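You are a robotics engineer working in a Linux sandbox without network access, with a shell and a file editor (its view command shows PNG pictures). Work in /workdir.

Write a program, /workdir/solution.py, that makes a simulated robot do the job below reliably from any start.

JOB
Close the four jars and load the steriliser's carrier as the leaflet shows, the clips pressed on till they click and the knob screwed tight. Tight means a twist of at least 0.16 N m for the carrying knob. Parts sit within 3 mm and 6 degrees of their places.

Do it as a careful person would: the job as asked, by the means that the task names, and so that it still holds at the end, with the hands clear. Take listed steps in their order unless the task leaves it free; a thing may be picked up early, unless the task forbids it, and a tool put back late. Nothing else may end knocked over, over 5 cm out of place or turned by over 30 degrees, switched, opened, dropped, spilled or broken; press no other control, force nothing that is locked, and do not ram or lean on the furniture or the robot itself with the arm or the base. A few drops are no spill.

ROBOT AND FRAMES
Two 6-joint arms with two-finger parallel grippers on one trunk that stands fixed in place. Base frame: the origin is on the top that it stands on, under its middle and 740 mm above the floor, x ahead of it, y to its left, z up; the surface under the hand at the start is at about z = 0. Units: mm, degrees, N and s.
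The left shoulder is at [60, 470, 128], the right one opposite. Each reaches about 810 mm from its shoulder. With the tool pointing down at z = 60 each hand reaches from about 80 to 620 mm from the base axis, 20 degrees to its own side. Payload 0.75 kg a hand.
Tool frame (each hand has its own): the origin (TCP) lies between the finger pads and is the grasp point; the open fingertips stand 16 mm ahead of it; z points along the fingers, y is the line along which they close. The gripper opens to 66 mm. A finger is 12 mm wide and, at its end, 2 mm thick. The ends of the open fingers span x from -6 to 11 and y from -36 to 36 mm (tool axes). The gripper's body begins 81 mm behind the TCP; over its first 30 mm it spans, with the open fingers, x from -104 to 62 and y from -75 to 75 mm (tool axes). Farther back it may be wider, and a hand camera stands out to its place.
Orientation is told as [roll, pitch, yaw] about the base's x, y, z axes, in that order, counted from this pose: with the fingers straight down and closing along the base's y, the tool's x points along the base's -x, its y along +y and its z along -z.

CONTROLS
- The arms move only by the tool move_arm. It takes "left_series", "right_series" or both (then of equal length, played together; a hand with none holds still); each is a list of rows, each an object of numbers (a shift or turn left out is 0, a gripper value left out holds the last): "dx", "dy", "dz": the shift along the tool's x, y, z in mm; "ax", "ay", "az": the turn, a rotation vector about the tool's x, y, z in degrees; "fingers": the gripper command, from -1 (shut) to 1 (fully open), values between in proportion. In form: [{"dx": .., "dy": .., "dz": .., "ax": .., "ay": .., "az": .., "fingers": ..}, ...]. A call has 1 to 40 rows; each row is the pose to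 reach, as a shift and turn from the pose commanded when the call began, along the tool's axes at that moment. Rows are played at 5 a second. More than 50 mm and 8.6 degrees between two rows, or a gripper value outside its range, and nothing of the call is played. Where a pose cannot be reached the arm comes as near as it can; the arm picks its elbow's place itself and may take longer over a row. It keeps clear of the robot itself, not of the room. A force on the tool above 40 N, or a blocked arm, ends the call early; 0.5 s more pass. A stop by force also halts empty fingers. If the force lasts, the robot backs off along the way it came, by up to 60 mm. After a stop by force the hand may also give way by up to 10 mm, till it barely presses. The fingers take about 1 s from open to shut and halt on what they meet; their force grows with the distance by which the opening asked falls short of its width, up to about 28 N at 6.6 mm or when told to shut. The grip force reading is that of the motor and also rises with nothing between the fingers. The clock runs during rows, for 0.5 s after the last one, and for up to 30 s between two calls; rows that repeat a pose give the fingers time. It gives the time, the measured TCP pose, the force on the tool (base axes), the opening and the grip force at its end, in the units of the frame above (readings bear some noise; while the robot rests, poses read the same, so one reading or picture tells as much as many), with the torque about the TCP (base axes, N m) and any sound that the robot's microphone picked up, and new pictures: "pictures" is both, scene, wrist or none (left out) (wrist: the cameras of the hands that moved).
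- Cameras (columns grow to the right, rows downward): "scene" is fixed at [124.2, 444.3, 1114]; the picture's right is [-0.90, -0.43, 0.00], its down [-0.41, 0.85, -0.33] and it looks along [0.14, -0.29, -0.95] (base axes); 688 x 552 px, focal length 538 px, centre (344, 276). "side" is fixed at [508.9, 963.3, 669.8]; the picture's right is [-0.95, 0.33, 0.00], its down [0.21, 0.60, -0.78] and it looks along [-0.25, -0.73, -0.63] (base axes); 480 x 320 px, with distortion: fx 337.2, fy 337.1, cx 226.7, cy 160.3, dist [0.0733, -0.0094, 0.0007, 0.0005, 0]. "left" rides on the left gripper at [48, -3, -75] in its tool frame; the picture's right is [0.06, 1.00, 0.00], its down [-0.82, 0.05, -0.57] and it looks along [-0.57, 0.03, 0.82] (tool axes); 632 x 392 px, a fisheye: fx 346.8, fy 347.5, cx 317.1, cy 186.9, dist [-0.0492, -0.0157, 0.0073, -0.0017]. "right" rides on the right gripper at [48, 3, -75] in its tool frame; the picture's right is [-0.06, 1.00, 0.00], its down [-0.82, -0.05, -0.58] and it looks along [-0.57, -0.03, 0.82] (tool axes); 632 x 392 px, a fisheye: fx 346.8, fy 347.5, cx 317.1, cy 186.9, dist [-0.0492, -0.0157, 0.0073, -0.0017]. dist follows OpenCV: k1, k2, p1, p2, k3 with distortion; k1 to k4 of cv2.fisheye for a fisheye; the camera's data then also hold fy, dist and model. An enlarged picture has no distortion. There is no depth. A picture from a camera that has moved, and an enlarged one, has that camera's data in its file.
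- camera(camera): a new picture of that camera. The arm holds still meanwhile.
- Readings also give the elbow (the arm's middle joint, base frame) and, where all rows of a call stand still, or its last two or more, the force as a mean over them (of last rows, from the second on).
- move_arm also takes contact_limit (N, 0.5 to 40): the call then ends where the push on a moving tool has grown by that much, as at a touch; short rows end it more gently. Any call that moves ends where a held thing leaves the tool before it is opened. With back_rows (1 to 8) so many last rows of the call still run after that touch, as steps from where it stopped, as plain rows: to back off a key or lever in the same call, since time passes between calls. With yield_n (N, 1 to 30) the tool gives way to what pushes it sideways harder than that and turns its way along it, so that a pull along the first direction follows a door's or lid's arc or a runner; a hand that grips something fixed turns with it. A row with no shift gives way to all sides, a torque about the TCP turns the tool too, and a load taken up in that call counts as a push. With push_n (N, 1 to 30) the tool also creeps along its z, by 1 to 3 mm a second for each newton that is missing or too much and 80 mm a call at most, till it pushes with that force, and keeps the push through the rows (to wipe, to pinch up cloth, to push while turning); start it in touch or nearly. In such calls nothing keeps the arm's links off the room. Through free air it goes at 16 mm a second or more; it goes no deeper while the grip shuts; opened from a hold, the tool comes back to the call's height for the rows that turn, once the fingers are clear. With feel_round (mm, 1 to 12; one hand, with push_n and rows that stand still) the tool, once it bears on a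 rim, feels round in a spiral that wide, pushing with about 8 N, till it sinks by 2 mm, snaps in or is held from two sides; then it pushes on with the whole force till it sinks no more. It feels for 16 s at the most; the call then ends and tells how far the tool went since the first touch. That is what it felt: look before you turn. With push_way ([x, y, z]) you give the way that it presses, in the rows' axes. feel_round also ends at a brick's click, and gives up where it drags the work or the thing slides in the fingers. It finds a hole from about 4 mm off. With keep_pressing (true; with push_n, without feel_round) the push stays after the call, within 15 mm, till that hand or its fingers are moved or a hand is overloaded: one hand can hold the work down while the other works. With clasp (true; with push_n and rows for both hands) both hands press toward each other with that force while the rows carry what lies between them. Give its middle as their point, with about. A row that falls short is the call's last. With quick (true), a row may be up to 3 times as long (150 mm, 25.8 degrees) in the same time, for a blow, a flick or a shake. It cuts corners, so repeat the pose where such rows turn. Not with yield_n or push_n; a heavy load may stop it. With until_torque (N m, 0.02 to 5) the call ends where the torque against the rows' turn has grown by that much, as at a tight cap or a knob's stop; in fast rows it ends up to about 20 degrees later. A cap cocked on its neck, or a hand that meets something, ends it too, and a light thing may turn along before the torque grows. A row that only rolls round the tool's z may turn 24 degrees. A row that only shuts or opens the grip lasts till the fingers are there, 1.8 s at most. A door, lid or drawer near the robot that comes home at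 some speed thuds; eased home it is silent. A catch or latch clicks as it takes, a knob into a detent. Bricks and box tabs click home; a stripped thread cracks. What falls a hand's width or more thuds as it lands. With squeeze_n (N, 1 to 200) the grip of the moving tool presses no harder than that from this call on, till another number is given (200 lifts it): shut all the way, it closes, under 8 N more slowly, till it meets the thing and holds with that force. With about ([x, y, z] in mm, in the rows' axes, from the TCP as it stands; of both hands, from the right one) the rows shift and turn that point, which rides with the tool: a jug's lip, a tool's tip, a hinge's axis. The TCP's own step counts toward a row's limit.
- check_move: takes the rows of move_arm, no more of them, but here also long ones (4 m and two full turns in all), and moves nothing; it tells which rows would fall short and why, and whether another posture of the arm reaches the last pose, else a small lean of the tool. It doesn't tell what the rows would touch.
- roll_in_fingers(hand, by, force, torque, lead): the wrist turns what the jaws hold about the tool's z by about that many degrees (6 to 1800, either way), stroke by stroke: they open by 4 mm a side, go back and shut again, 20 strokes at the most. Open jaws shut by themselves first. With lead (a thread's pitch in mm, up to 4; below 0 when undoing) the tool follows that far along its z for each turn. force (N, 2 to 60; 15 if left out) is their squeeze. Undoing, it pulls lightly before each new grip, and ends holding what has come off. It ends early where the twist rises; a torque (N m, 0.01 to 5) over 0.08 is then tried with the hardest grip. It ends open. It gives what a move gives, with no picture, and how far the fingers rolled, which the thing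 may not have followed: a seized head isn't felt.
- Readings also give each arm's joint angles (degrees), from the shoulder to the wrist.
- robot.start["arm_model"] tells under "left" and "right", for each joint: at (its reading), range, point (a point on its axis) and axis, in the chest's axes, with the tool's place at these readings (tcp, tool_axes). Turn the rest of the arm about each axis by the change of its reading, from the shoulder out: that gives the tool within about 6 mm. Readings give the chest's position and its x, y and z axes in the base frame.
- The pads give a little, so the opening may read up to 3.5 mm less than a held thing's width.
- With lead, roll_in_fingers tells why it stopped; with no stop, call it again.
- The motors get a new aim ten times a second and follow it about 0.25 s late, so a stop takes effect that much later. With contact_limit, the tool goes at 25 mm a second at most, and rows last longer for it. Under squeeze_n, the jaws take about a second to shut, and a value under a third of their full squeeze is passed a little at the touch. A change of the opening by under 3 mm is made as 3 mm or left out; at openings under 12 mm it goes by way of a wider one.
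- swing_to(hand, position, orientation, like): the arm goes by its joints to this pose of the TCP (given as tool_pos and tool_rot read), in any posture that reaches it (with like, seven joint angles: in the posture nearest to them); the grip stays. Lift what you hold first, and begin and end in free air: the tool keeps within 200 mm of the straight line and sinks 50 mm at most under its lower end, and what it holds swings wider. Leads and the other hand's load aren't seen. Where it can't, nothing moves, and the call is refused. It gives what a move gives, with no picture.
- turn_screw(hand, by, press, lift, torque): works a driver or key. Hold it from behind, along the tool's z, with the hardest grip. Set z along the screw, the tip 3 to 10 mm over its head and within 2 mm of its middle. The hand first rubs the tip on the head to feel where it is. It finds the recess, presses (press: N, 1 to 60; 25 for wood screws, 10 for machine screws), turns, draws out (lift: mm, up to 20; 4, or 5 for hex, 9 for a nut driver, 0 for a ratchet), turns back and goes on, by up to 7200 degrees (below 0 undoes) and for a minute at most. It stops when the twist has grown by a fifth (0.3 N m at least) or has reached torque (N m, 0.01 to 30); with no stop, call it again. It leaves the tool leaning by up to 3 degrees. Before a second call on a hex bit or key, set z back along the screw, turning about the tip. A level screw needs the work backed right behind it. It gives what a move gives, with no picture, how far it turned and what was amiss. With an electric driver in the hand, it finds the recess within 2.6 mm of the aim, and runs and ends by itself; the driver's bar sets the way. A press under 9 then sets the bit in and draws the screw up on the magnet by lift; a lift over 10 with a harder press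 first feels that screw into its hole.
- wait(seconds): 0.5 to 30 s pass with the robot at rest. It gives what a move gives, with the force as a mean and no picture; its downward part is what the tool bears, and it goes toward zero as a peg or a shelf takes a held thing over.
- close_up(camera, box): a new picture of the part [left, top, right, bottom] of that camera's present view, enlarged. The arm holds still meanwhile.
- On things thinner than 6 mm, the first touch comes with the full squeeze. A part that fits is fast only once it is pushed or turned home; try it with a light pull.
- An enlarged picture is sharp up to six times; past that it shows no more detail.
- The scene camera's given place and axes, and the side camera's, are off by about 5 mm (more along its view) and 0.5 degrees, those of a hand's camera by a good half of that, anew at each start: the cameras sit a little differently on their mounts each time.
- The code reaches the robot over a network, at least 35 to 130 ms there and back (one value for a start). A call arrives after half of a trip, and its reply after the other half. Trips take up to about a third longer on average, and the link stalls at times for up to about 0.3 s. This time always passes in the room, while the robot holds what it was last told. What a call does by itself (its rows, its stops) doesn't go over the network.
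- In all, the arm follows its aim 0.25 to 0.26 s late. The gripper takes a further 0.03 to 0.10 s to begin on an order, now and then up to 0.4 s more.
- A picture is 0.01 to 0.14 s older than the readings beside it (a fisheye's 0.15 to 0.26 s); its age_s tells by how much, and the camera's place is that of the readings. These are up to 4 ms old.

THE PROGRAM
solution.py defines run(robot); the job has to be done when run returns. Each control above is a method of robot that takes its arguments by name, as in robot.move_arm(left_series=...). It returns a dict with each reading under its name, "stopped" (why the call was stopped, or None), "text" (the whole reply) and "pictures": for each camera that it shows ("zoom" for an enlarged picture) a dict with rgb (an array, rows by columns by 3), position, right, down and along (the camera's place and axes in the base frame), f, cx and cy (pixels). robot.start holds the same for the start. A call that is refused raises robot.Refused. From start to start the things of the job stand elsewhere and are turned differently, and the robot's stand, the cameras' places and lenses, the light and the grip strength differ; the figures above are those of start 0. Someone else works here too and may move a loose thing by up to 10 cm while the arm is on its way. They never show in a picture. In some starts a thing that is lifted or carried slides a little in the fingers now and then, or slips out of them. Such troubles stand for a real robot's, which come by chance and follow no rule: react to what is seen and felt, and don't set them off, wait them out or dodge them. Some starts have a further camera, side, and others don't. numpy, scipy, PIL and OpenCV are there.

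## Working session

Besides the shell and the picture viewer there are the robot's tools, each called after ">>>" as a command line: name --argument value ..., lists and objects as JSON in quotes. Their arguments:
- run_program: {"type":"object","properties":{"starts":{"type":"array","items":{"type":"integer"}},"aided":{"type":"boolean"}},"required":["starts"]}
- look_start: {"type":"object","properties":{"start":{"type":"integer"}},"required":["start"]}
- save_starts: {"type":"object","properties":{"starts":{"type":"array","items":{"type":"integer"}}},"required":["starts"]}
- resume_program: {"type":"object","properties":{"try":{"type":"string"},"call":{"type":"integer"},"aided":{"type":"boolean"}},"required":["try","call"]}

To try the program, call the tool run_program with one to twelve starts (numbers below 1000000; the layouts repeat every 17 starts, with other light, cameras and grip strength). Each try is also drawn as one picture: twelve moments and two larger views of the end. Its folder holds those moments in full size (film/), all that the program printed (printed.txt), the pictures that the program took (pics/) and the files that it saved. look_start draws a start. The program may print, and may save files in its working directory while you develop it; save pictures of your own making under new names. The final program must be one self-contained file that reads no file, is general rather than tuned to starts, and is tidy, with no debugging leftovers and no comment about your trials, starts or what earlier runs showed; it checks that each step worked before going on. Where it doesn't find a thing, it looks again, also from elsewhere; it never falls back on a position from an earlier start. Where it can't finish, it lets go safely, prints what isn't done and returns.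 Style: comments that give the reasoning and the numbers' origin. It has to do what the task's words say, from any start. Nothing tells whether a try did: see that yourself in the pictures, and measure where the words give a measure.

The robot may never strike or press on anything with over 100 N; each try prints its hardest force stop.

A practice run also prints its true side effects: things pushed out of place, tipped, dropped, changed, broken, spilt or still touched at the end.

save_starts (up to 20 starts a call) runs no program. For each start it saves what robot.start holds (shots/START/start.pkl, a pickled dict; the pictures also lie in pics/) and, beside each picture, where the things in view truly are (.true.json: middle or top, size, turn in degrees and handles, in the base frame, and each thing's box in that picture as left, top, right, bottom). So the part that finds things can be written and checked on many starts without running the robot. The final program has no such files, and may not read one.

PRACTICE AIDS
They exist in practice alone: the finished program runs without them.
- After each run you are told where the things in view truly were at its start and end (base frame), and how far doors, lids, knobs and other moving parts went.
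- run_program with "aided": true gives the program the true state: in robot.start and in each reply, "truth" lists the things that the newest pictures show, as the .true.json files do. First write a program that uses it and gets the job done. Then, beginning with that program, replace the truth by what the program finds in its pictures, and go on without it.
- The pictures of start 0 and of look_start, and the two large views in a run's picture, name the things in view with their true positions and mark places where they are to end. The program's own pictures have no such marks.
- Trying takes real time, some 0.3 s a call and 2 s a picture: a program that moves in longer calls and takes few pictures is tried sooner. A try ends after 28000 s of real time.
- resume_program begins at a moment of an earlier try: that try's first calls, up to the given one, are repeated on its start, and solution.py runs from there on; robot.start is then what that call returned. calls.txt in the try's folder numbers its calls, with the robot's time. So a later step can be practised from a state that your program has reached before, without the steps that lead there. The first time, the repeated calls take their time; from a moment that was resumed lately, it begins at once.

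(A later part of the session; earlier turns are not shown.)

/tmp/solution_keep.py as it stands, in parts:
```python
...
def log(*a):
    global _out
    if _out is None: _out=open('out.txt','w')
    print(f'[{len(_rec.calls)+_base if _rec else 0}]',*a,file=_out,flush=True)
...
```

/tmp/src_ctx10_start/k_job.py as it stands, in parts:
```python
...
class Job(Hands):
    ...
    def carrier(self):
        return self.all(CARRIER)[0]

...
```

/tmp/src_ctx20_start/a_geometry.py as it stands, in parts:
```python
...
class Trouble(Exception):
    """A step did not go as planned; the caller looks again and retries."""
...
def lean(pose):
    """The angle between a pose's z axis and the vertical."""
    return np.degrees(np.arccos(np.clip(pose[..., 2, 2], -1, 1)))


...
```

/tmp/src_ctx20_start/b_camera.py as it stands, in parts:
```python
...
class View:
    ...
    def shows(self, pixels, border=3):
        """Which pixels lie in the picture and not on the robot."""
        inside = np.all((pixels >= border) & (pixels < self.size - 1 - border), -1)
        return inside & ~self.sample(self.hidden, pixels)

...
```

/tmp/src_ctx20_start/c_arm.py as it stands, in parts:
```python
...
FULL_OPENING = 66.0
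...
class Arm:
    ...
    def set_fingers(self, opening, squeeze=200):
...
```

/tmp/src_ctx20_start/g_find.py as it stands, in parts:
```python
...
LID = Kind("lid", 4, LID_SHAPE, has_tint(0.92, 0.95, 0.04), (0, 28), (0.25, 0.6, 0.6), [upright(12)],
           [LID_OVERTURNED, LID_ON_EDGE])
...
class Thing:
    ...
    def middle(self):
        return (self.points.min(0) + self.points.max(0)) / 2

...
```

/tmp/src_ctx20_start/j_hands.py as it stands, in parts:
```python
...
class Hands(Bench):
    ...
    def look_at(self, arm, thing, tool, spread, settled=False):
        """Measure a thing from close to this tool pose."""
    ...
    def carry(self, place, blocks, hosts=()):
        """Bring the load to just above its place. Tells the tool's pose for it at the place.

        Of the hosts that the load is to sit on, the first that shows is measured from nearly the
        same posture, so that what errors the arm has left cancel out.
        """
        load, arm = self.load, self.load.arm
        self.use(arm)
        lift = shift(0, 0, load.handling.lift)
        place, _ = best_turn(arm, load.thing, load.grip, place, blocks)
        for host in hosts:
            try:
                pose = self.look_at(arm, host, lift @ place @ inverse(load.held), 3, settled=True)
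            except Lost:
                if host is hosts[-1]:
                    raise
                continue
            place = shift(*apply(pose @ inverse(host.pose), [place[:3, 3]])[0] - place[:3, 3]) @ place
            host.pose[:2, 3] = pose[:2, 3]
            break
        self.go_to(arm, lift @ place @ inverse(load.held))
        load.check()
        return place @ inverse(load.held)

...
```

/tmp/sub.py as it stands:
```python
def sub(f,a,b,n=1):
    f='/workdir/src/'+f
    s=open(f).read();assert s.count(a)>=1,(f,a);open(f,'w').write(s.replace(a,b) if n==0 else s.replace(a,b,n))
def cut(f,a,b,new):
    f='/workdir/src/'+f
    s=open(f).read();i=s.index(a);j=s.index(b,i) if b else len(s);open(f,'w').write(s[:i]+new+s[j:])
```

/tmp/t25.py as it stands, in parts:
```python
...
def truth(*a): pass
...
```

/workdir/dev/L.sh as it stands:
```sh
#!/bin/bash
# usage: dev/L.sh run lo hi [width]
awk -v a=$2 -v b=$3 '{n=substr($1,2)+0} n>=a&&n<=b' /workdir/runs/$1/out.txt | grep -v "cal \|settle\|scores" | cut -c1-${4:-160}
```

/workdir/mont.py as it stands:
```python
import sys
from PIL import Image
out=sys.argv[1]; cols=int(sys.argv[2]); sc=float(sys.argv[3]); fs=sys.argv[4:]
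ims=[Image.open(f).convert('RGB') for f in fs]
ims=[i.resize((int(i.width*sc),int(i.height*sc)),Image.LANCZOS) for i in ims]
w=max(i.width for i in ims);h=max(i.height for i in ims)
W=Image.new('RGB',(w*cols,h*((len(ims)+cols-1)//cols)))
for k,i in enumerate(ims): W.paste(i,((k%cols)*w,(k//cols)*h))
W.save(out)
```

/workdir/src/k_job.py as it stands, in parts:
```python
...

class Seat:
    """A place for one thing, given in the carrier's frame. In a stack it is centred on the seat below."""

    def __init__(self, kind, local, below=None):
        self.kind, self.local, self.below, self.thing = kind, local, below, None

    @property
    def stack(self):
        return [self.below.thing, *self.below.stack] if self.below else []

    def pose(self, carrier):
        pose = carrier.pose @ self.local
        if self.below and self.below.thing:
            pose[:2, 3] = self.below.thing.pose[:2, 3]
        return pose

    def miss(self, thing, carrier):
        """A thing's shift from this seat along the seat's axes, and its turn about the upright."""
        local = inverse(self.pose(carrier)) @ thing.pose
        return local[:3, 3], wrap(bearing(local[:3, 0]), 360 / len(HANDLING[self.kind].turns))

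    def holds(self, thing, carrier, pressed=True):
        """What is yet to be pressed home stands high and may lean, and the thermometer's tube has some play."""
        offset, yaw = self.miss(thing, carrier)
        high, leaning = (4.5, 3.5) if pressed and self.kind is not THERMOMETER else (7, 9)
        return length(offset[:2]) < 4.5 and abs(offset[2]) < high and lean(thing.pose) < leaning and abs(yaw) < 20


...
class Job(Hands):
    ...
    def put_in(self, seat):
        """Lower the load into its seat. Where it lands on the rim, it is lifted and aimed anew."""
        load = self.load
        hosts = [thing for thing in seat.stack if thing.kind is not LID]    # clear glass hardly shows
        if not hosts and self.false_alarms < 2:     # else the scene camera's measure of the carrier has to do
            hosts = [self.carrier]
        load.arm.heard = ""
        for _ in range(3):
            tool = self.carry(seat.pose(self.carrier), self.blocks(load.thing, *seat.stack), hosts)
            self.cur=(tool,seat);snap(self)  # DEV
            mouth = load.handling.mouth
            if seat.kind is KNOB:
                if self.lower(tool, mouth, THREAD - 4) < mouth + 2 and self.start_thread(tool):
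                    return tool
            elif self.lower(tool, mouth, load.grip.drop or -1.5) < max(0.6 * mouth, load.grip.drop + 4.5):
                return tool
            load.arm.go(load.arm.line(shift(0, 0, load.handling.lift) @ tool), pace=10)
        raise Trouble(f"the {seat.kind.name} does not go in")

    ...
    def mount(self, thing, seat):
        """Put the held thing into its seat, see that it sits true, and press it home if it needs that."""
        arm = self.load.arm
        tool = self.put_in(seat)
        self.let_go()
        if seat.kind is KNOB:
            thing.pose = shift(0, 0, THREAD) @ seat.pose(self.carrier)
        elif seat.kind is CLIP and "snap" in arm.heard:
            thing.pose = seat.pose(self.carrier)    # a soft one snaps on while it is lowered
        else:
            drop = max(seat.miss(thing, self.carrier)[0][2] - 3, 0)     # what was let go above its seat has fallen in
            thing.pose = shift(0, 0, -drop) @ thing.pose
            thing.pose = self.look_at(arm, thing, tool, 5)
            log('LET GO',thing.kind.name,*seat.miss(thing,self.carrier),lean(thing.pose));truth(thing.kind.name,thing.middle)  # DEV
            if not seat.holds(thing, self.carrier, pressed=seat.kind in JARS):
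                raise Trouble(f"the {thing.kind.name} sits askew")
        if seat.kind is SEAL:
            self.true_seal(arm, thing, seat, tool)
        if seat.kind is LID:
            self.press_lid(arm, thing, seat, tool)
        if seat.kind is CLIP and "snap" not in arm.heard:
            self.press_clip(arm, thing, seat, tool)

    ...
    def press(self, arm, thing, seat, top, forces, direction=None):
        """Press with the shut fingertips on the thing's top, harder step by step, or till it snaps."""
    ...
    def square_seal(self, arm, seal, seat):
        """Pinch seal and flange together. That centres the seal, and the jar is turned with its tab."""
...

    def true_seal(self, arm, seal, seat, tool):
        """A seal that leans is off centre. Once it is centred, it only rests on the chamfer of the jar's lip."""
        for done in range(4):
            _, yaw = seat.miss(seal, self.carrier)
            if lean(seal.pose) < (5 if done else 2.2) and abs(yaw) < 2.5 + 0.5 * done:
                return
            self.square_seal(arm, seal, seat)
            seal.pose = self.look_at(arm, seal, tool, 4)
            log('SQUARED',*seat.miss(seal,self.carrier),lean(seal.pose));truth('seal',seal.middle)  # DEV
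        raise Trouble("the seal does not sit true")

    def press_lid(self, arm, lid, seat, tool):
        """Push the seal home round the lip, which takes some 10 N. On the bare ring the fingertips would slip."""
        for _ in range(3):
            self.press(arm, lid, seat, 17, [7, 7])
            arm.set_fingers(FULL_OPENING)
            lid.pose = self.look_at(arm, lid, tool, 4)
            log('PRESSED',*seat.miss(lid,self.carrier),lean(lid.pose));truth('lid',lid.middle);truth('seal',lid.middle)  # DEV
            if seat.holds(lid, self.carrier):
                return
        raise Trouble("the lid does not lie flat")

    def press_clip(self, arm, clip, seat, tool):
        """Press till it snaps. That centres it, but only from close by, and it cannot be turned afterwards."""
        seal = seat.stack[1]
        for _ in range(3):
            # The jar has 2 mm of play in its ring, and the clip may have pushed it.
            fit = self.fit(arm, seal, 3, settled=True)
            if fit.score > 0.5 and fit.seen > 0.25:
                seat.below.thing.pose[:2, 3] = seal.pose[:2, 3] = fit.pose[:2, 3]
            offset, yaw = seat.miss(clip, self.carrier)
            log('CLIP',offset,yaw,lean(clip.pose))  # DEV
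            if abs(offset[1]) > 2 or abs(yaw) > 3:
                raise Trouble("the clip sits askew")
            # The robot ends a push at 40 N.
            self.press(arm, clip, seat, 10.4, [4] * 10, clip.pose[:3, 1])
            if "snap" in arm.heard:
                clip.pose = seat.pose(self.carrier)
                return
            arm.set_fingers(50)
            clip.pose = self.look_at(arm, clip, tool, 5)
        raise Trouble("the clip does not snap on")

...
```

```bash
cd /workdir && dev/L.sh 053_start322 596 633 170 | grep -v "settle\|scores"; python3 - <<'EOF'
import re,glob,numpy as np
for what in ('seal','jar'):
  A=[]
  for f in sorted(glob.glob('runs/05[03]_*/out.txt')):
    L=open(f).read().splitlines()
    for i,l in enumerate(L):
        m=re.match(r'\[(\d+)\] measure (?:\w+ )?%s moved \[([^\]]*)\] score (\S+) seen (\S+)'%what,l)
        if m and any('in hand' in x for x in L[i+1:i+3]) and any('in hand' in x for x in L[i-2:i]):
            v=np.array(m[2].split(),float);A.append((np.hypot(*v[:2]),float(m[3]),float(m[4]),f[5:17],m[1],[x for x in L[i+1:i+3] if 'in hand' in x][0].split()[3]))
  print(what,len(A),np.percentile([a[0] for a in A],[50,90,99]),np.percentile([a[1] for a in A],[5,25,50]))
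  for a in sorted(A,reverse=True)[:10]: print('  ',a)
EOF
```

```text
[596] measure seal moved [ 1.72 -1.31  0.87 -0.11 -0.14  0.19] score 0.67 seen 1.00
[599] in hand lid [ 0.61 -0.08  1.15  0.06  0.19 -0.05] score 0.84 seen 0.83 open 55.4 slide [ 1.09  0.08 -0.57  0.03  0.26  0.31]
[608]   down 4.2 [-0.29  0.4   4.39] [13.6, -17.5, 0.8] None None
[609]   down -1.5 [ 0.21 -0.29  2.44] [10.9, -15.9, 3.4] None None
[614] measure lid moved [-2.38  3.6  -1.32 -1.21  1.17  0.72] score 0.93 seen 1.00
[614] LET GO lid [-3.78 -1.17  1.68] 0.896882085720506 1.5969946739816883
[614]    truth glass lid [429.0, -8.0, 96.0] 111.0 2 [87.0, 106.0]
[619]   press [0.28 0.05 1.23] [13.6, -16.1, 2.7] None None
[620]   press [-0.4   1.05  1.24] [7.3, -9.5, 5.0] None None
[621]   press [-0.52  1.16  1.22] [4.2, -6.9, 10.9] None None
[626] measure lid moved [-0.74  1.02 -0.13 -0.03 -0.81 -0.17] score 0.91 seen 1.00
[626] PRESSED [-4.96 -1.59  1.55] 0.7161848310781593 1.4114782164213002
[626]    truth glass lid [428.0, -7.0, 96.0] 111.0 1 [86.0, 105.0]
[626]    truth rubber seal [433.0, -11.0, 93.0] -28.0 1 [90.0, 95.0]
[633]   press [-0.09 -0.25  0.69] [12.1, -16.1, 3.5] None None
seal 176 [1.1474072  2.22010519 2.79135558] [0.6675 0.75   0.82  ]
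   (np.float64(4.471465084287251), 0.69, 1.0, '053_start322', '676', 'lid')
   (np.float64(2.814853459773705), 0.71, 0.95, '053_start319', '952', 'clip')
   (np.float64(2.783522947633089), 0.72, 0.96, '053_start323', '764', 'clip')
   (np.float64(2.6969983314789054), 0.84, 0.68, '053_start327', '914', 'clip')
   (np.float64(2.657668150842012), 0.62, 1.0, '050_start314', '762', 'clip')
   (np.float64(2.612929390550001), 0.65, 1.0, '053_start320', '674', 'clip')
   (np.float64(2.61283371074395), 0.7, 0.58, '053_start326', '652', 'clip')
   (np.float64(2.6034592372457075), 0.78, 0.96, '053_start327', '841', 'clip')
   (np.float64(2.5690854403853525), 0.78, 0.95, '053_start326', '703', 'clip')
   (np.float64(2.510019920239678), 0.84, 0.7, '053_start323', '950', 'clip')
jar 94 [0.59850669 1.21788339 1.86480632] [0.663 0.75  0.805]
   (np.float64(2.2080987296767325), 0.77, 1.0, '053_start318', '249', 'seal')
   (np.float64(1.8389671013914304), 0.68, 0.48, '050_start316', '551', 'seal')
   (np.float64(1.7873443988218947), 0.87, 0.75, '053_start321', '389', 'seal')
   (np.float64(1.75), 0.81, 0.79, '053_start328', '310', 'seal')
   (np.float64(1.3948835076808386), 0.8, 0.73, '050_start310', '379', 'seal')
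   (np.float64(1.3418271125595875), 0.84, 0.77, '050_start311', '319', 'seal')
   (np.float64(1.2747548783981961), 0.73, 0.58, '050_start312', '288', 'seal')
   (np.float64(1.2662148316932638), 0.74, 0.67, '050_start317', '425', 'seal')
   (np.float64(1.2532358118087752), 0.79, 0.71, '053_start327', '390', 'seal')
   (np.float64(1.218031198286809), 0.87, 0.71, '050_start314', '282', 'seal')
```

```bash
cd /workdir && ls runs/053_start322/ | grep -E "v0?(59[0-9]|61[0-9]|67[0-9])"; grep -n "LET GO seal\|SQUARED" runs/053_start322/out.txt | cut -c1-150; python3 mont.py /tmp/m.png 3 0.6 $(ls runs/053_start322/v*596* runs/053_start322/v*676* runs/053_start319/v*952* runs/053_start323/v*764* runs/053_start320/v*674* runs/053_start326/v*652*)
```

```text
v0592_081.jpg
v0596_082.jpg
v0599_083.jpg
v0614_084.jpg
v0673_090.jpg
v0676_091.jpg
v0679_092.jpg
211:[288] LET GO seal [0.69 0.68 2.12] 0.08798839413879023 0.4402027635002636
231:[318] LET GO seal [-0.19  0.04  1.2 ] -0.6041804399191335 2.4433713504380727
235:[330] SQUARED [1.14 0.33 2.15] 0.08084560659210638 3.1316890146570824
255:[360] LET GO seal [-0.36 -0.64  1.26] -0.14714422903784907 1.727590980697884
289:[420] LET GO seal [-0.08 -1.29  0.33] 0.031050769590393656 0.6594465084859591
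```

View /tmp/m.png

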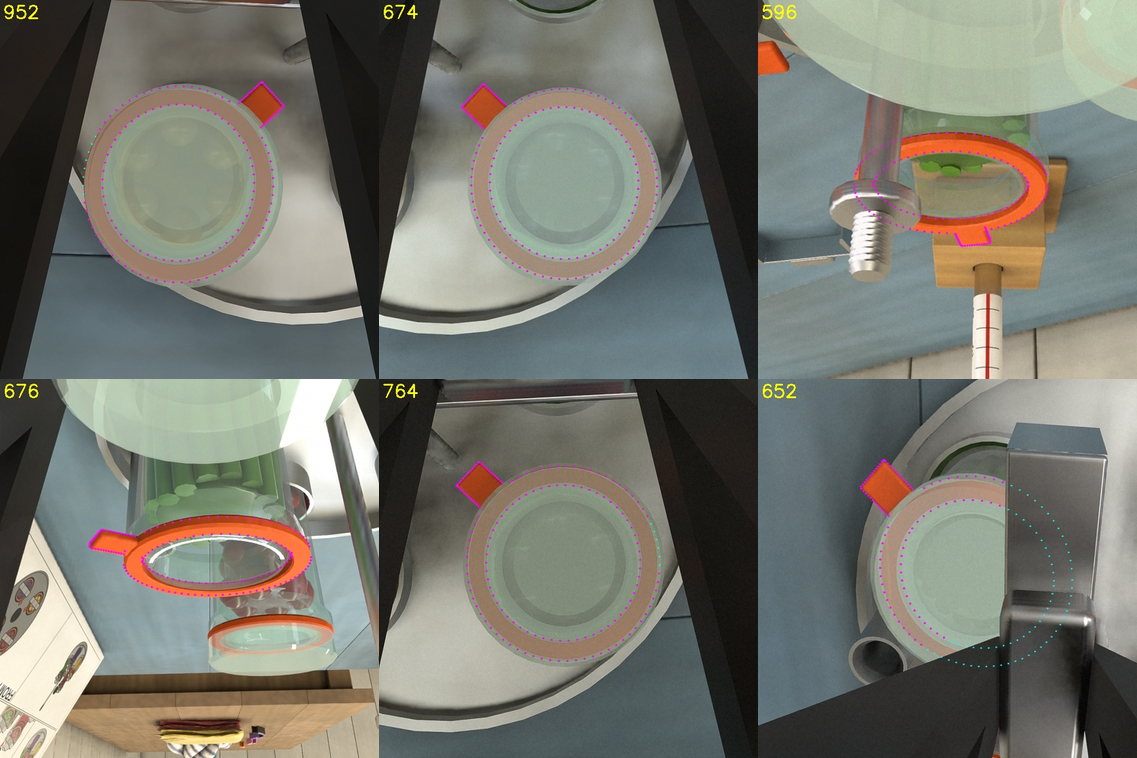

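```bash
cd /workdir && python3 - <<'EOF'
exec(open('dev/sub.py').read())
cut('k_job.py','class Seat:','    def miss(self','''class Seat:
    """A place for one thing, given in the carrier's frame. In a stack it is centred on what is below."""

    def __init__(self, kind, local, below=None):
        self.kind, self.local, self.below, self.thing = kind, local, below, None

    @property
    def stack(self):
        return [self.below.thing, *self.below.stack] if self.below else []

    @property
    def hosts(self):
        """The things below that tell the stack's middle. A lid has some play, and hardly shows."""
        return [thing for thing in self.stack if thing and thing.kind is not LID]

    def pose(self, carrier):
        pose = carrier.pose @ self.local
        if self.hosts:
            pose[:2, 3] = self.hosts[0].pose[:2, 3]
        return pose

    def centre_on(self, pose):
        """A jar has 2 mm of play in its ring, and may be pushed by what is put on it."""
        for host in self.hosts:
            host.pose[:2, 3] = pose[:2, 3]

''')
sub('k_job.py','''        hosts = [thing for thing in seat.stack if thing.kind is not LID]    # clear glass hardly shows
        if not hosts and self.false_alarms < 2:     # else the scene camera's measure of the carrier has to do
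            hosts = [self.carrier]
''','''        # Where the hand keeps missing the carrier, the scene camera's measure of it has to do.
        hosts = seat.hosts or [self.carrier] * (self.false_alarms < 2)
''')
sub('j_hands.py','''            host.pose[:2, 3] = pose[:2, 3]
            break''','''            for other in hosts:
                other.pose[:2, 3] = pose[:2, 3]
            break''')
cut('k_job.py','    def true_seal(','    def press_clip(','''    def true_seal(self, arm, seal, seat, tool):
        """On the chamfer of the jar's lip a seal leans by up to 4 degrees; beyond that it is off centre."""
        for done in range(4):
            _, yaw = seat.miss(seal, self.carrier)
            if lean(seal.pose) < 4.5 + 0.3 * done and abs(yaw) < 2.5 + 0.5 * done:
                return seat.centre_on(seal.pose)
            self.square_seal(arm, seal, seat)
            seal.pose = self.look_at(arm, seal, tool, 4)
            log('SQUARED',*seat.miss(seal,self.carrier),lean(seal.pose));truth('seal',seal.middle)  # DEV
        raise Trouble("the seal does not sit true")

    def level_lid(self, arm, lid, seat, tool):
        """A seal that leans is pushed home by way of its lid, since fingertips slip off the bare ring."""
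        for done in range(3):
            if lean(lid.pose) < 2 + done:
                return
            self.press(arm, lid, seat, 17, [8, 8])
            arm.set_fingers(FULL_OPENING)
            lid.pose = self.look_at(arm, lid, tool, 4)
            log('PRESSED',*seat.miss(lid,self.carrier),lean(lid.pose));truth('lid',lid.middle);truth('seal',lid.middle)  # DEV
        if lean(lid.pose) > 5:
            raise Trouble("the lid does not lie flat")

''')
sub('k_job.py','self.press_lid(arm','self.level_lid(arm')
sub('k_job.py','''        seal = seat.stack[1]
        for _ in range(3):
            # The jar has 2 mm of play in its ring, and the clip may have pushed it.
            fit = self.fit(arm, seal, 3, settled=True)
            if fit.score > 0.5 and fit.seen > 0.25:
                seat.below.thing.pose[:2, 3] = seal.pose[:2, 3] = fit.pose[:2, 3]
''','''        for _ in range(3):
            fit = self.fit(arm, seat.hosts[0], 3, settled=True)
            if fit.score > 0.5 and fit.seen > 0.25:
                seat.centre_on(fit.pose)
''')
EOF
grep -n "below" src/k_job.py; sed -n '/def mount/,/# ----- seals/p' src/k_job.py
```

```text
11:    """A place for one thing, given in the carrier's frame. In a stack it is centred on what is below."""
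13:    def __init__(self, kind, local, below=None):
14:        self.kind, self.local, self.below, self.thing = kind, local, below, None
18:        return [self.below.thing, *self.below.stack] if self.below else []
22:        """The things below that tell the stack's middle. A lid has some play, and hardly shows."""
227:        axis = shift(*seal.pose[:2, 3] / 2 + seat.below.thing.pose[:2, 3] / 2, SEAT_LEVEL)
    def mount(self, thing, seat):
        """Put the held thing into its seat, see that it sits true, and press it home if it needs that."""
        arm = self.load.arm
        tool = self.put_in(seat)
        self.let_go()
        if seat.kind is KNOB:
            thing.pose = shift(0, 0, THREAD) @ seat.pose(self.carrier)
        elif seat.kind is CLIP and "snap" in arm.heard:
            thing.pose = seat.pose(self.carrier)    # a soft one snaps on while it is lowered
        else:
            drop = max(seat.miss(thing, self.carrier)[0][2] - 3, 0)     # what was let go above its seat has fallen in
            thing.pose = shift(0, 0, -drop) @ thing.pose
            thing.pose = self.look_at(arm, thing, tool, 5)
            log('LET GO',thing.kind.name,*seat.miss(thing,self.carrier),lean(thing.pose));truth(thing.kind.name,thing.middle)  # DEV
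            if not seat.holds(thing, self.carrier, pressed=seat.kind in JARS):
                raise Trouble(f"the {thing.kind.name} sits askew")
        if seat.kind is SEAL:
            self.true_seal(arm, thing, seat, tool)
        if seat.kind is LID:
            self.level_lid(arm, thing, seat, tool)
        if seat.kind is CLIP and "snap" not in arm.heard:
            self.press_clip(arm, thing, seat, tool)

    # ----- seals, lids and clips
```

```bash
cd /workdir && cat final.py && python3 final.py /tmp/final.py; grep -n "on_level\|GLASS" src/*.py
```

```text
"""Build the final solution.py: src/ without the DEV lines; then some static checks."""
import glob,re,ast,builtins,collections,sys
text=''
for f in sorted(glob.glob('src/[a-z]_*.py')):
    part=''.join(l for l in open(f) if not l.rstrip().endswith('# DEV'))
    text+=('\n\n' if text else '')+part.strip('\n')+'\n'
out=sys.argv[1] if len(sys.argv)>1 else 'solution.py'
open(out,'w').write(text)
tree=ast.parse(text)
print(out,len(text.splitlines()),'lines; longest',max(map(len,text.splitlines())),'; over 120:',sum(len(l)>120 for l in text.splitlines()))
defined=collections.Counter();used=collections.Counter()
for n in ast.walk(tree):
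    if isinstance(n,(ast.FunctionDef,ast.ClassDef)): defined[n.name]+=1
    elif isinstance(n,ast.Name): (used if isinstance(n.ctx,ast.Load) else defined)[n.id]+=1
    elif isinstance(n,ast.Attribute): (used if isinstance(n.ctx,ast.Load) else defined)['.'+n.attr]+=1
    elif isinstance(n,ast.arg): defined[n.arg]+=1
    elif isinstance(n,ast.alias): defined[(n.asname or n.name).split('.')[0]]+=1
    elif isinstance(n,ast.ExceptHandler) and n.name: defined[n.name]+=1
print('undefined:',[k for k in used if k[0]!='.' and k not in defined and not hasattr(builtins,k)])
print('unused:',[k for k in defined if k.lstrip('.') not in used and '.'+k.lstrip('.') not in used and not k.startswith('_') and k!='run'])
for fn in [n for n in ast.walk(tree) if isinstance(n,ast.FunctionDef)]:
    st={n.id for n in ast.walk(fn) if isinstance(n,ast.Name) and isinstance(n.ctx,ast.Store)}|{a.arg for a in fn.args.args}
    ld={n.id for n in ast.walk(fn) if isinstance(n,ast.Name) and isinstance(n.ctx,ast.Load)}
    if st-ld-{'_','self'}: print('  local unused in',fn.name,st-ld-{'_','self'})
print('suspicious:',re.findall(r'(?i)\b(?:DEV|truth|open\(|pickle|debug|trial|start \d+|TODO)\b',text))
/tmp/final.py 2810 lines; longest 127 ; over 120: 15
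undefined: []
unused: ['on_level', 'GLASS']
suspicious: []
src/b_camera.py:71:    def on_level(self, pixels, height):
src/e_edges.py:8:SHARP, SOFT, OUTLINE, HOLLOW, GLASS, UNSEEN = (
```

```bash
cd /workdir && cat src/a_geometry.py src/b_camera.py src/e_edges.py
```

```text
"""Close four preserving jars and load the steriliser's carrier.

Units are mm, degrees and N. A pose is a 4 x 4 matrix; most helpers also take stacks of poses.
The world frame is the robot's base frame, with z = 0 on the table.
"""
import contextlib
import copy
import functools
import itertools

import cv2
import numpy as np
from scipy import ndimage, optimize
from scipy.spatial.transform import Rotation


class Trouble(Exception):
    """A step did not go as planned; the caller looks again and retries."""


class Hopeless(Exception):
    """Trying again would not help."""


class Lost(Trouble):
    """A thing is not where it was thought to be."""

    def __init__(self, thing, how="is not where it was"):
        super().__init__(f"the {thing.kind.name} {how}")
        self.thing = thing


# ---------------------------------------------------------------------------------------------
# Geometry
# ---------------------------------------------------------------------------------------------

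UP = np.array([0.0, 0.0, 1.0])


def turn(axis, angle):
    """The pose that turns about the axis 'x', 'y' or 'z'."""
    angle = np.radians(angle)
    i, j = {"x": (1, 2), "y": (2, 0), "z": (0, 1)}[axis]
    pose = np.tile(np.eye(4), np.shape(angle) + (1, 1))
    pose[..., i, i] = pose[..., j, j] = np.cos(angle)
    pose[..., j, i] = np.sin(angle)
    pose[..., i, j] = -np.sin(angle)
    return pose


def shift(x=0.0, y=0.0, z=0.0):
    offset = np.stack(np.broadcast_arrays(x, y, z), -1)
    pose = np.tile(np.eye(4), offset.shape[:-1] + (1, 1))
    pose[..., :3, 3] = offset
    return pose


def to_pose(six):
    """The pose of a shift and a rotation vector, six numbers in all."""
    six = np.asarray(six, float)
    pose = shift(six[..., 0], six[..., 1], six[..., 2])
    turns = Rotation.from_rotvec(np.radians(six[..., 3:]).reshape(-1, 3)).as_matrix()
    pose[..., :3, :3] = turns.reshape(six.shape[:-1] + (3, 3))
    return pose


def to_six(pose):
    turns = Rotation.from_matrix(pose[..., :3, :3].reshape(-1, 3, 3)).as_rotvec(degrees=True)
    return np.concatenate([pose[..., :3, 3], turns.reshape(pose.shape[:-2] + (3,))], -1)


def inverse(pose):
    return np.linalg.inv(pose)


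def apply(pose, points):
    """Points (n x 3) carried by a pose, or by each pose of a stack."""
    return np.asarray(points, float) @ np.swapaxes(pose[..., :3, :3], -1, -2) + pose[..., None, :3, 3]


def nudge(pose, six):
    """The pose shifted along, and turned in place about, the axes of its parent frame."""
    step = to_pose(six)
    moved = step @ pose
    moved[..., :3, 3] = pose[..., :3, 3] + step[..., :3, 3]
    return moved


def gap(pose, start):
    """The six numbers with which nudge() takes start to pose."""
    step = pose @ inverse(start)
    step[..., :3, 3] = pose[..., :3, 3] - start[..., :3, 3]
    return to_six(step)


def length(vectors):
    return np.linalg.norm(vectors, axis=-1)


def unit(vectors):
    return vectors / (length(vectors)[..., None] + 1e-12)


def wrap(angle, period=360.0):
    return (angle + period / 2) % period - period / 2


def bearing(vector):
    return np.degrees(np.arctan2(vector[..., 1], vector[..., 0]))


def lean(pose):
    """The angle between a pose's z axis and the vertical."""
    return np.degrees(np.arccos(np.clip(pose[..., 2, 2], -1, 1)))


def grid(*axes):
    """All combinations of the given values, one in each row."""
    return np.stack(np.meshgrid(*axes, indexing="ij"), -1).reshape(-1, len(axes)).astype(float)


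# ---------------------------------------------------------------------------------------------
# Cameras
# ---------------------------------------------------------------------------------------------

class View:
    """One picture with its lens and its pose (x right, y down, z along the view)."""

    def __init__(self, picture):
        self.rgb = np.ascontiguousarray(picture["rgb"])
        self.pose = shift(*picture["position"])
        axes = np.transpose([picture["right"], picture["down"], picture["along"]])
        self.pose[:3, :3] = Rotation.from_matrix(axes).as_matrix()
        self.focal = np.array([picture["f"], picture.get("fy", picture["f"])], float)
        self.centre = np.array([picture["cx"], picture["cy"]], float)
        self.fisheye = picture["dist"] if picture.get("model") == "fisheye" else None
        self.hidden = np.zeros(self.rgb.shape[:2], bool)    # pixels that show the robot itself
        self.layers = {}

    def layer(self, name, make):
        """An image worked out from the picture, made only once."""
        if name not in self.layers:
            self.layers[name] = make()
        return self.layers[name]

    @property
    def colours(self):
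        return self.layer("colours", lambda: self.rgb.astype(np.float32))

    @property
    def eye(self):
        return self.pose[:3, 3]

    @property
    def size(self):
        return np.array(self.rgb.shape[1::-1])

    def at(self, pose):
        """The same picture, taken to have been shot from another pose."""
        other = copy.copy(self)
        other.pose, other.layers = pose, dict(self.layers)
        return other

    def scale(self, pose):
        """Pixels per mm at this place."""
        return self.focal[0] / length(pose[:3, 3] - self.eye)

    def bend(self, angle):
        """The fisheye's radius, in focal lengths, for a ray at this angle (radians)."""
        return angle * np.polyval([*self.fisheye[::-1], 1.0], angle * angle)

    def pixels(self, points):
        local = (np.asarray(points, float) - self.eye) @ self.pose[:3, :3]
        if self.fisheye is None:
            flat = local[..., :2] / np.maximum(local[..., 2:], 1e-3)
        else:
            # The lens polynomial holds only a little beyond the picture's corners (1.15 rad).
            angle = np.arctan2(length(local[..., :2]), local[..., 2])
            radius = np.where(angle < 1.3, self.bend(angle), angle)
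            flat = unit(local[..., :2]) * radius[..., None]
        return flat * self.focal + self.centre

    def rays(self, pixels):
        flat = (np.asarray(pixels, float) - self.centre) / self.focal
        if self.fisheye is not None:
            radius = angle = length(flat)[..., None] + 1e-9
            for _ in range(8):
                angle = angle * radius / self.bend(angle)
            flat = unit(flat) * np.tan(angle)
        return unit(np.concatenate([flat, np.ones_like(flat[..., :1])], -1)) @ self.pose[:3, :3].T

    def on_level(self, pixels, height):
        """Where the rays of these pixels meet the level plane at this height."""
        rays = self.rays(pixels)
        return self.eye + rays * (height - self.eye[2]) / np.minimum(rays[..., 2:], -1e-3)

    def shows(self, pixels, border=3):
        """Which pixels lie in the picture and not on the robot."""
        inside = np.all((pixels >= border) & (pixels < self.size - 1 - border), -1)
        return inside & ~self.sample(self.hidden, pixels)

    def sample(self, image, pixels):
        cells = np.clip(np.rint(pixels), 0, self.size - 1).astype(int)
        return image[cells[..., 1], cells[..., 0]]

    def hide(self, points, margin):
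        """Mark the convex hull of these points, widened by margin pixels, as robot."""
        hull = cv2.convexHull(np.clip(self.pixels(points), -2e4, 2e4).astype(np.int32))
        mask = self.hidden.astype(np.uint8)
        cv2.fillConvexPoly(mask, hull, 1)
        cv2.polylines(mask, [hull], True, 1, max(1, int(2 * margin)))
        self.hidden = mask > 0

    def box_round(self, points, margin, aspect):
        """A close-up box of this width-to-height ratio that holds the points, as far as it can."""
        pixels = np.clip(self.pixels(points), 0, self.size)
        low, high = pixels.min(0) - margin, pixels.max(0) + margin
        # Enlarging more than six times shows no more detail.
        width = max(high[0] - low[0], (high[1] - low[1]) * aspect, self.size[0] / 6)
        span = np.minimum([width, width / aspect], self.size)
        low = np.clip((low + high - span) / 2, 0, self.size - span)
        return [int(v) for v in (*low, *(low + span))]


# ---------------------------------------------------------------------------------------------
# Finding a shape's pose by its edges
# ---------------------------------------------------------------------------------------------
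# A shape is a table of samples along its edges. A row holds the point, the edge's direction, the
# normals of the two faces that meet there, and how much the sample counts when none, one or both
# of these faces look at the camera.
POINT, ALONG, FACE_A, FACE_B, COUNTS = (slice(i, i + 3) for i in range(0, 15, 3))
SHARP, SOFT, OUTLINE, HOLLOW, GLASS, UNSEEN = (
    (0, 1, 1), (0, 1, 0.4), (0, 1, 0), (0, 0, 0.5), (0.4, 1, 0.7), (0, 0, 0))


def edge(start, end, face_a, face_b, counts, step=2.5):
    start, end = np.array(start, float), np.array(end, float)
    parts = max(1, round(length(end - start) / step))
    return np.array([[*(start + (end - start) * (i + 0.5) / parts), *unit(end - start), *face_a, *face_b, *counts]
                     for i in range(parts)])


def moved(pose, edges):
    """The samples carried by a pose, or a copy of them for each pose of a stack."""
    vectors = edges[:, :12].reshape(-1, 3) @ np.swapaxes(pose[..., :3, :3], -1, -2)
    vectors[..., ::4, :] += pose[..., None, :3, 3]
    vectors = vectors.reshape(-1, 12)
    return np.hstack([vectors, np.tile(edges[:, COUNTS], (len(vectors) // len(edges), 1))])


def lathe(*profile, step=2.5):
    """A round body; its profile of (radius, height, counts) runs up the outside and down the inside."""
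    corners = np.array([[radius, 0, height] for radius, height, _ in profile], float)
    faces = unit(np.cross([0, 1, 0], np.diff(corners, axis=0)))
    edges = []
    for corner, (_, _, counts), below, above in zip(corners[1:], profile[1:], faces, faces[1:]):
        if any(counts):
            angles = np.linspace(0, 360, max(16, round(2 * np.pi * corner[0] / step)), endpoint=False)
            edges.append(moved(turn("z", angles), np.array([[*corner, 0, 1, 0, *below, *above, *counts]])))
    # A smooth side has an edge only where it turns away from the camera.
    for start, end, face, (_, _, counts) in zip(corners, corners[1:], faces, profile[1:]):
        if face[0] > 0.7 and length(end - start) > 3 and any(counts):
            halves = apply(turn("z", [-5, 5]), [face])[:, 0]
            edges.append(moved(turn("z", np.arange(0, 360, 10)), edge(start, end, *halves, OUTLINE, step)))
    return np.vstack(edges)


def prism(corners, low, high, counts=SHARP, step=2.5):
    """A polygon, given anticlockwise, drawn out from one height to another."""
    corners = np.array(corners, float)
    ahead = np.roll(corners, -1, 0)
    faces = unit(np.cross(np.pad(ahead - corners, [(0, 0), (0, 1)]), [0, 0, 1]))
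    edges = []
    for a, b, face, before in zip(corners, ahead, faces, np.roll(faces, 1, 0)):
        edges += [edge([*a, z], [*b, z], face, [0, 0, up], counts, step) for z, up in ((low, -1), (high, 1))]
        bend = np.cross(before, face)[2]
        edges.append(edge([*a, low], [*a, high], before, face,
                          counts if bend > 0.5 else OUTLINE if bend > 0 else HOLLOW if bend < -0.5 else UNSEEN, step))
    return np.vstack(edges)


def cuboid(left, right, front, back, low, high, counts=SHARP, step=2.5):
    return prism([(left, front), (right, front), (right, back), (left, back)], low, high, counts, step)


def unobstructed(points, eye, pillars):
    """Which points the eye sees past these upright cylinders (x, y, radius, top)."""
    free = np.ones(len(points), bool)
    sight = eye - points
    for x, y, radius, top in pillars:
        offset = [x, y] - points[:, :2]
        below_top = np.clip((top - points[:, 2]) / np.maximum(sight[:, 2], 1e-6), 0, 1)
        nearest = np.clip(np.sum(offset * sight[:, :2], 1) / (length(sight[:, :2]) ** 2 + 1e-6), 0, below_top)
        free &= (below_top == 0) | (length(offset - nearest[:, None] * sight[:, :2]) > radius)
    return free


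class Shape:
    """The edges of a thing. With a tone, a measure of its colour, only rises of that tone count.

    What lies behind a clear thing may outdo its tone.
    """

    def __init__(self, *edges, tone=None, clear=False):
        self.edges = np.vstack(edges)
        self.tone, self.clear = tone, clear

    def outline(self, view, pose, pillars=()):
        """The samples that face the camera, how much each counts, and which of them nothing hides."""
        sight = apply(inverse(pose), [view.eye]) - self.edges[:, POINT]
        facing = sum(np.sum(sight * self.edges[:, face], 1) > 0 for face in (FACE_A, FACE_B))
        counts = np.choose(facing, self.edges[:, COUNTS].T)
        edges, counts = self.edges[counts > 0], counts[counts > 0]
        points = apply(pose, edges[:, POINT])
        return edges, counts, view.shows(view.pixels(points)) & unobstructed(points, view.eye, pillars)

    def image(self, view):
        return view.layer(self.tone, lambda: cv2.GaussianBlur(
            view.colours if self.tone is None else self.tone(view.colours).astype(np.float32), (0, 0), 0.6))


def project(view, poses, edges):
    """Each sample's pixel, and the direction in the picture that leads out across its edge."""
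    pixels, ahead, outward = (view.pixels(apply(poses, edges[:, POINT] + 0.1 * way))
                              for way in (0, edges[:, ALONG], edges[:, FACE_A] + edges[:, FACE_B]))
    across = unit(ahead - pixels)[..., ::-1] * [1, -1]
    return pixels, across * np.copysign(1, np.sum(across * (outward - pixels), -1))[..., None]


def nearest_edges(image, pixels, across, width):
    """How far across each sample the likeliest edge lies (pixels), and how steep it is."""
    steps = np.arange(-round(5 * width) - 3, round(5 * width) + 4) / 2
    aside = np.array([-1.5, 0, 1.5])[:, None, None, None] * (across[:, None, ::-1] * [1, -1])
    places = (pixels[:, None] + steps[:, None] * across[:, None] + aside).astype(np.float32)
    strips = [cv2.remap(image, strip, None, cv2.INTER_CUBIC, borderMode=cv2.BORDER_REPLICATE) for strip in places]
    profile = sum(strips) / 3
    slope, lengthwise = profile[:, :-2] - profile[:, 2:], (strips[2] - strips[0])[:, 1:-1] / 3
    slope, lengthwise = ((length(slope), length(lengthwise)) if image.ndim == 3
                         else (np.maximum(slope, 0), np.abs(lengthwise)))
    slope = np.sqrt(np.maximum(slope ** 2 - (2 * lengthwise) ** 2, 0))     # drops edges over 27 degrees askew
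    before, here, after = slope[:, :-2], slope[:, 1:-1], slope[:, 2:]
    peaks = np.sqrt(here) * ((here > before) & (here >= after)) * np.exp(-0.5 * (steps[2:-2] / width) ** 2)
    best = np.arange(len(pixels)), peaks.argmax(1)
    between_steps = 0.25 * (before - after)[best] / np.minimum((before + after - 2 * here)[best], -1e-6)
    return steps[2:-2][best[1]] + np.clip(between_steps, -0.25, 0.25), here[best] * (peaks[best] > 0)


class Fit:
    """The pose, close to a first guess, at which a shape's edges lie on those in the views.

    doubt holds the guess's six standard deviations, or, in columns, the ways in which it may be
    wrong. count is the number of samples in sight, seen their share of all, and score the share of
    them that lie on an edge. weight is the inverse covariance that the pictures alone give.
    """

    FAINT, CLEAR = 1.2, 6.0     # steepness (grey levels per pixel) of picture noise and of a sure edge
    SCATTER = 0.1               # pixels; what is left of the errors when all samples are averaged

    def __init__(self, shape, views, guess, doubt, start=None, widths=(3, 2, 1.4, 1, 1), pillars=()):
        modes = np.diag(doubt) if np.ndim(doubt) == 1 else doubt
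        self.pose = guess if start is None else start
        amounts = np.linalg.lstsq(modes, gap(self.pose, guess), rcond=None)[0]
        for width in widths:
            slopes, misses, steep, counts, total = map(np.concatenate, zip(
                *(self.compare(shape, view, width, pillars) for view in views)))
            sure = np.clip((steep - self.FAINT) / (self.CLEAR - self.FAINT), 0, 1) ** 0.5
            step = np.zeros(len(amounts))
            for _ in range(4):
                left = misses - slopes @ modes @ step
                weights = counts * sure / (1 + (2 * left / width) ** 2) / (total.mean() * (width * self.SCATTER) ** 2)
                self.weight = slopes.T * weights @ slopes
                step = np.linalg.solve(modes.T @ self.weight @ modes + np.eye(len(step)),
                                       modes.T @ (slopes.T @ (weights * misses)) - amounts)
            amounts += step
            self.pose = nudge(guess, modes @ amounts)
        self.score = np.sum(counts * sure * np.exp(-0.5 * (left / widths[-1]) ** 2)) / max(counts.sum(), 1e-6)
        self.count, self.seen = counts.sum(), counts.sum() / total.sum()
        self.shape, self.views, self.widths, self.pillars = shape, views, widths, pillars

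    def judged(self):
        """Once the tone has found a clear thing's pose, edges of any colour count for half of its score."""
        if self.shape.clear:
            plain = Fit(Shape(self.shape.edges), self.views, self.pose, [0.25] * 6, None, self.widths[-4:], self.pillars)
            self.score = (self.score + plain.score) / 2
        return self

    def compare(self, shape, view, width, pillars):
        edges, counts, free = shape.outline(view, self.pose, pillars)
        pixels, across = project(view, self.pose, edges)
        nudged = view.pixels(apply(nudge(self.pose, 0.01 * np.eye(6)), edges[:, POINT]))
        slopes = np.sum((nudged - pixels) * across, -1).T / 0.01
        misses, steep = nearest_edges(shape.image(view), np.clip(pixels, -9, 9999), across, width)
        return slopes, misses, steep, counts * free, [counts.sum()]


def edge_field(image, hidden, blur):
    """At each pixel, the edges nearby as a vector; colour edges have no sign, so their angle is doubled."""
    image = cv2.GaussianBlur(image, (0, 0), max(0.5, blur / 3))
    right, down = (cv2.Sobel(image, cv2.CV_32F, *order, scale=max(1, blur / 2) / 8) for order in ((1, 0), (0, 1)))
    if image.ndim == 3:
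        dot = functools.partial(np.einsum, "ijk,ijk->ij")
        field = np.dstack([dot(right, right) - dot(down, down), 2 * dot(right, down)])
        field /= length(field)[..., None] + (0.6 * Fit.CLEAR) ** 2
    else:
        field = -np.dstack([right, down])
        field /= length(field)[..., None] + Fit.CLEAR
    return cv2.GaussianBlur(field * ~hidden[..., None], (0, 0), blur)


def scan(shape, view, guesses, shifts, step, keep, pillars):
    """Try each guess at each shift, which lie step mm apart, and give the best few poses."""
    blur = max(1.0, round(1.1 * step * view.scale(guesses[0])) / 2)
    image, origins = shape.image(view), np.array(guesses)[:, :3, 3]
    reach = length(shape.edges[:, POINT]).max() + length(shifts).max() + 4 * step
    bounds = view.pixels(grid(*np.linspace(origins.min(0) - reach, origins.max(0) + reach, 3).T))
    low, high = np.clip(bounds.min(0), 0, view.size - 8).astype(int), np.clip(bounds.max(0), 0, view.size).astype(int) + 8
    window = np.s_[low[1]:high[1], low[0]:high[0]]
    field = edge_field(image[window], view.hidden[window], blur)
    scores = []
    for guess in guesses:
        edges, counts, _ = shape.outline(view, guess)
        few = np.random.default_rng(0).permutation(len(edges))[:220]
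        points = apply(guess, edges[few, POINT])
        counts = counts[few] * unobstructed(points, view.eye, pillars) / counts[few].sum()
        right, down = project(view, guess, edges[few])[1].T
        expected = [right * right - down * down, 2 * right * down] if image.ndim == 3 else [right, down]
        places = (view.pixels(points + shifts[:, None]) - low).astype(np.float32)
        found = cv2.remap(field, places, None, cv2.INTER_LINEAR)
        scores.append(found.reshape(len(shifts), -1) @ (np.transpose(expected) * counts[:, None]).ravel())
    poses = (shift(*shifts.T) @ np.array(guesses)[:, None]).reshape(-1, 4, 4)
    order = np.argsort(-np.ravel(scores))[:400]
    marks = apply(poses[order], shape.edges[::len(shape.edges) // 12, POINT])
    best = []
    for i in range(len(order)):
        if len(best) < keep and all(length(marks[i] - marks[j]).max() > 2.1 * step for j in best):
            best.append(i)
    return poses[order[best]]


def locate(shape, view, guesses, doubt, spread, step, plane=np.eye(3), keep=3, pillars=(), centred=False):
    """The best fit within spread mm of the guesses, along the first two columns of plane.

    The doubt is counted from the first guess if centred, else from each pose that the scan finds.
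    """
    span = np.arange(-round(spread / step), round(spread / step) + 1) * step
    scale = view.scale(guesses[0])
    last = max(1.0, 0.3 * scale)    # the shapes are true to about 0.3 mm
    widths = [*np.geomspace(max(0.8 * step * scale, 2 * last), last, 5), last]
    fits = [Fit(shape, [view], guesses[0] if centred else start, doubt, start, widths, pillars)
            for start in scan(shape, view, guesses, grid(span, span, [0]) @ plane.T, step, keep, pillars)]
    return max(fits, key=lambda fit: fit.score)


def about(point, pose, doubt):
    """The ways in which a pose may be wrong, if it turns about this point and not its origin."""
    return gap(shift(*point) @ to_pose(0.01 * np.diag(doubt)) @ shift(*-np.asarray(point)) @ pose, pose).T / 0.01
```

```bash
cd /workdir && grep -n "rays(" src/*.py; for f in src/*.py; do awk -v f=$f 'length($0)>120 && $0 !~ /# DEV$/ {print f":"NR": "$0}' $f; done
```

```text
src/a_geometry.py:52:    offset = np.stack(np.broadcast_arrays(x, y, z), -1)
src/b_camera.py:62:    def rays(self, pixels):
src/b_camera.py:73:        rays = self.rays(pixels)
src/d_room.py:122:     tips, floors, gaps = arm.tool(ends)[:, :3, 3], lowest(arm.tool(ends), balls), arm_clearance(arm, ends, balls, blocks)
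src/e_edges.py:159:             plain = Fit(Shape(self.shape.edges), self.views, self.pose, [0.25] * 6, None, self.widths[-4:], self.pillars)
src/e_edges.py:192:     low, high = np.clip(bounds.min(0), 0, view.size - 8).astype(int), np.clip(bounds.max(0), 0, view.size).astype(int) + 8
src/g_find.py:187:     rating = cv2.filter2D(cue(colours).astype(np.float32) * free, -1, patch / patch.sum() - round_it / round_it.sum()) * free
src/g_find.py:189:     return [(PLAN_X[i], PLAN_Y[j], rating[i, j]) for i, j in peaks[np.argsort(-rating[tuple(peaks.T)])][:3 * kind.count]]
src/h_bench.py:62:         fit = Fit(finger_shape(FULL_OPENING), views, np.eye(4), about(arm.mount[:3, 3], np.eye(4), arm.SPREAD[arm.MOUNT]),
src/h_bench.py:223:         view = View(dict(whole, rgb=canvas, f=3 * self.scene.focal[0], fy=3 * self.scene.focal[1], cx=centre[0], cy=centre[1]))
src/h_bench.py:327:         aside = np.argmin(travel(postures - postures[first]) / 60 + 8 * np.abs(sights @ sights[first] - 0.85) + 6 * hidden)
src/i_plan.py:78:     grips += [Grip(lying @ shift(x, 13) @ turn("z", 90) @ side @ pinch_above(-5, way * tilt), 3.5, 0.6, False, skews=skews)
src/i_plan.py:183:         costs = np.array([[turn_costs(arm, handling, grip, thing.pose[None], blocks, handling.skews(grip, cramped)).min()
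src/i_plan.py:246:         doubtful = [(a, g, stop) for (a, g), *ends in zip(moves, way, way[1:]) for stop in ends if unchecked[stop, a, g]]
src/j_hands.py:145:         yaws = [0] if lean(thing.pose) < 10 and thing.kind not in (SEAL, CLIP, CARRIER) else [0, -spread / 2, spread / 2]
src/k_job.py:60:     return [*map(list, zip(*stacks)), [Seat(KNOB, shift(0, 0, WASHER_TOP))], [Seat(THERMOMETER, shift(0, TUBE_Y, SEAT_LEVEL))]]
src/k_job.py:71:     return ((pose @ turn("z", ROUND))[:, None] @ np.array([make(height, tilt, *rest) for tilt in TILTS])).reshape(-1, 4, 4)
src/k_job.py:103:             costs[i, j] += 1e3 * (thing.kind is not seat.kind) + 2 * sum(failed is thing for failed, *_ in self.failures)
```

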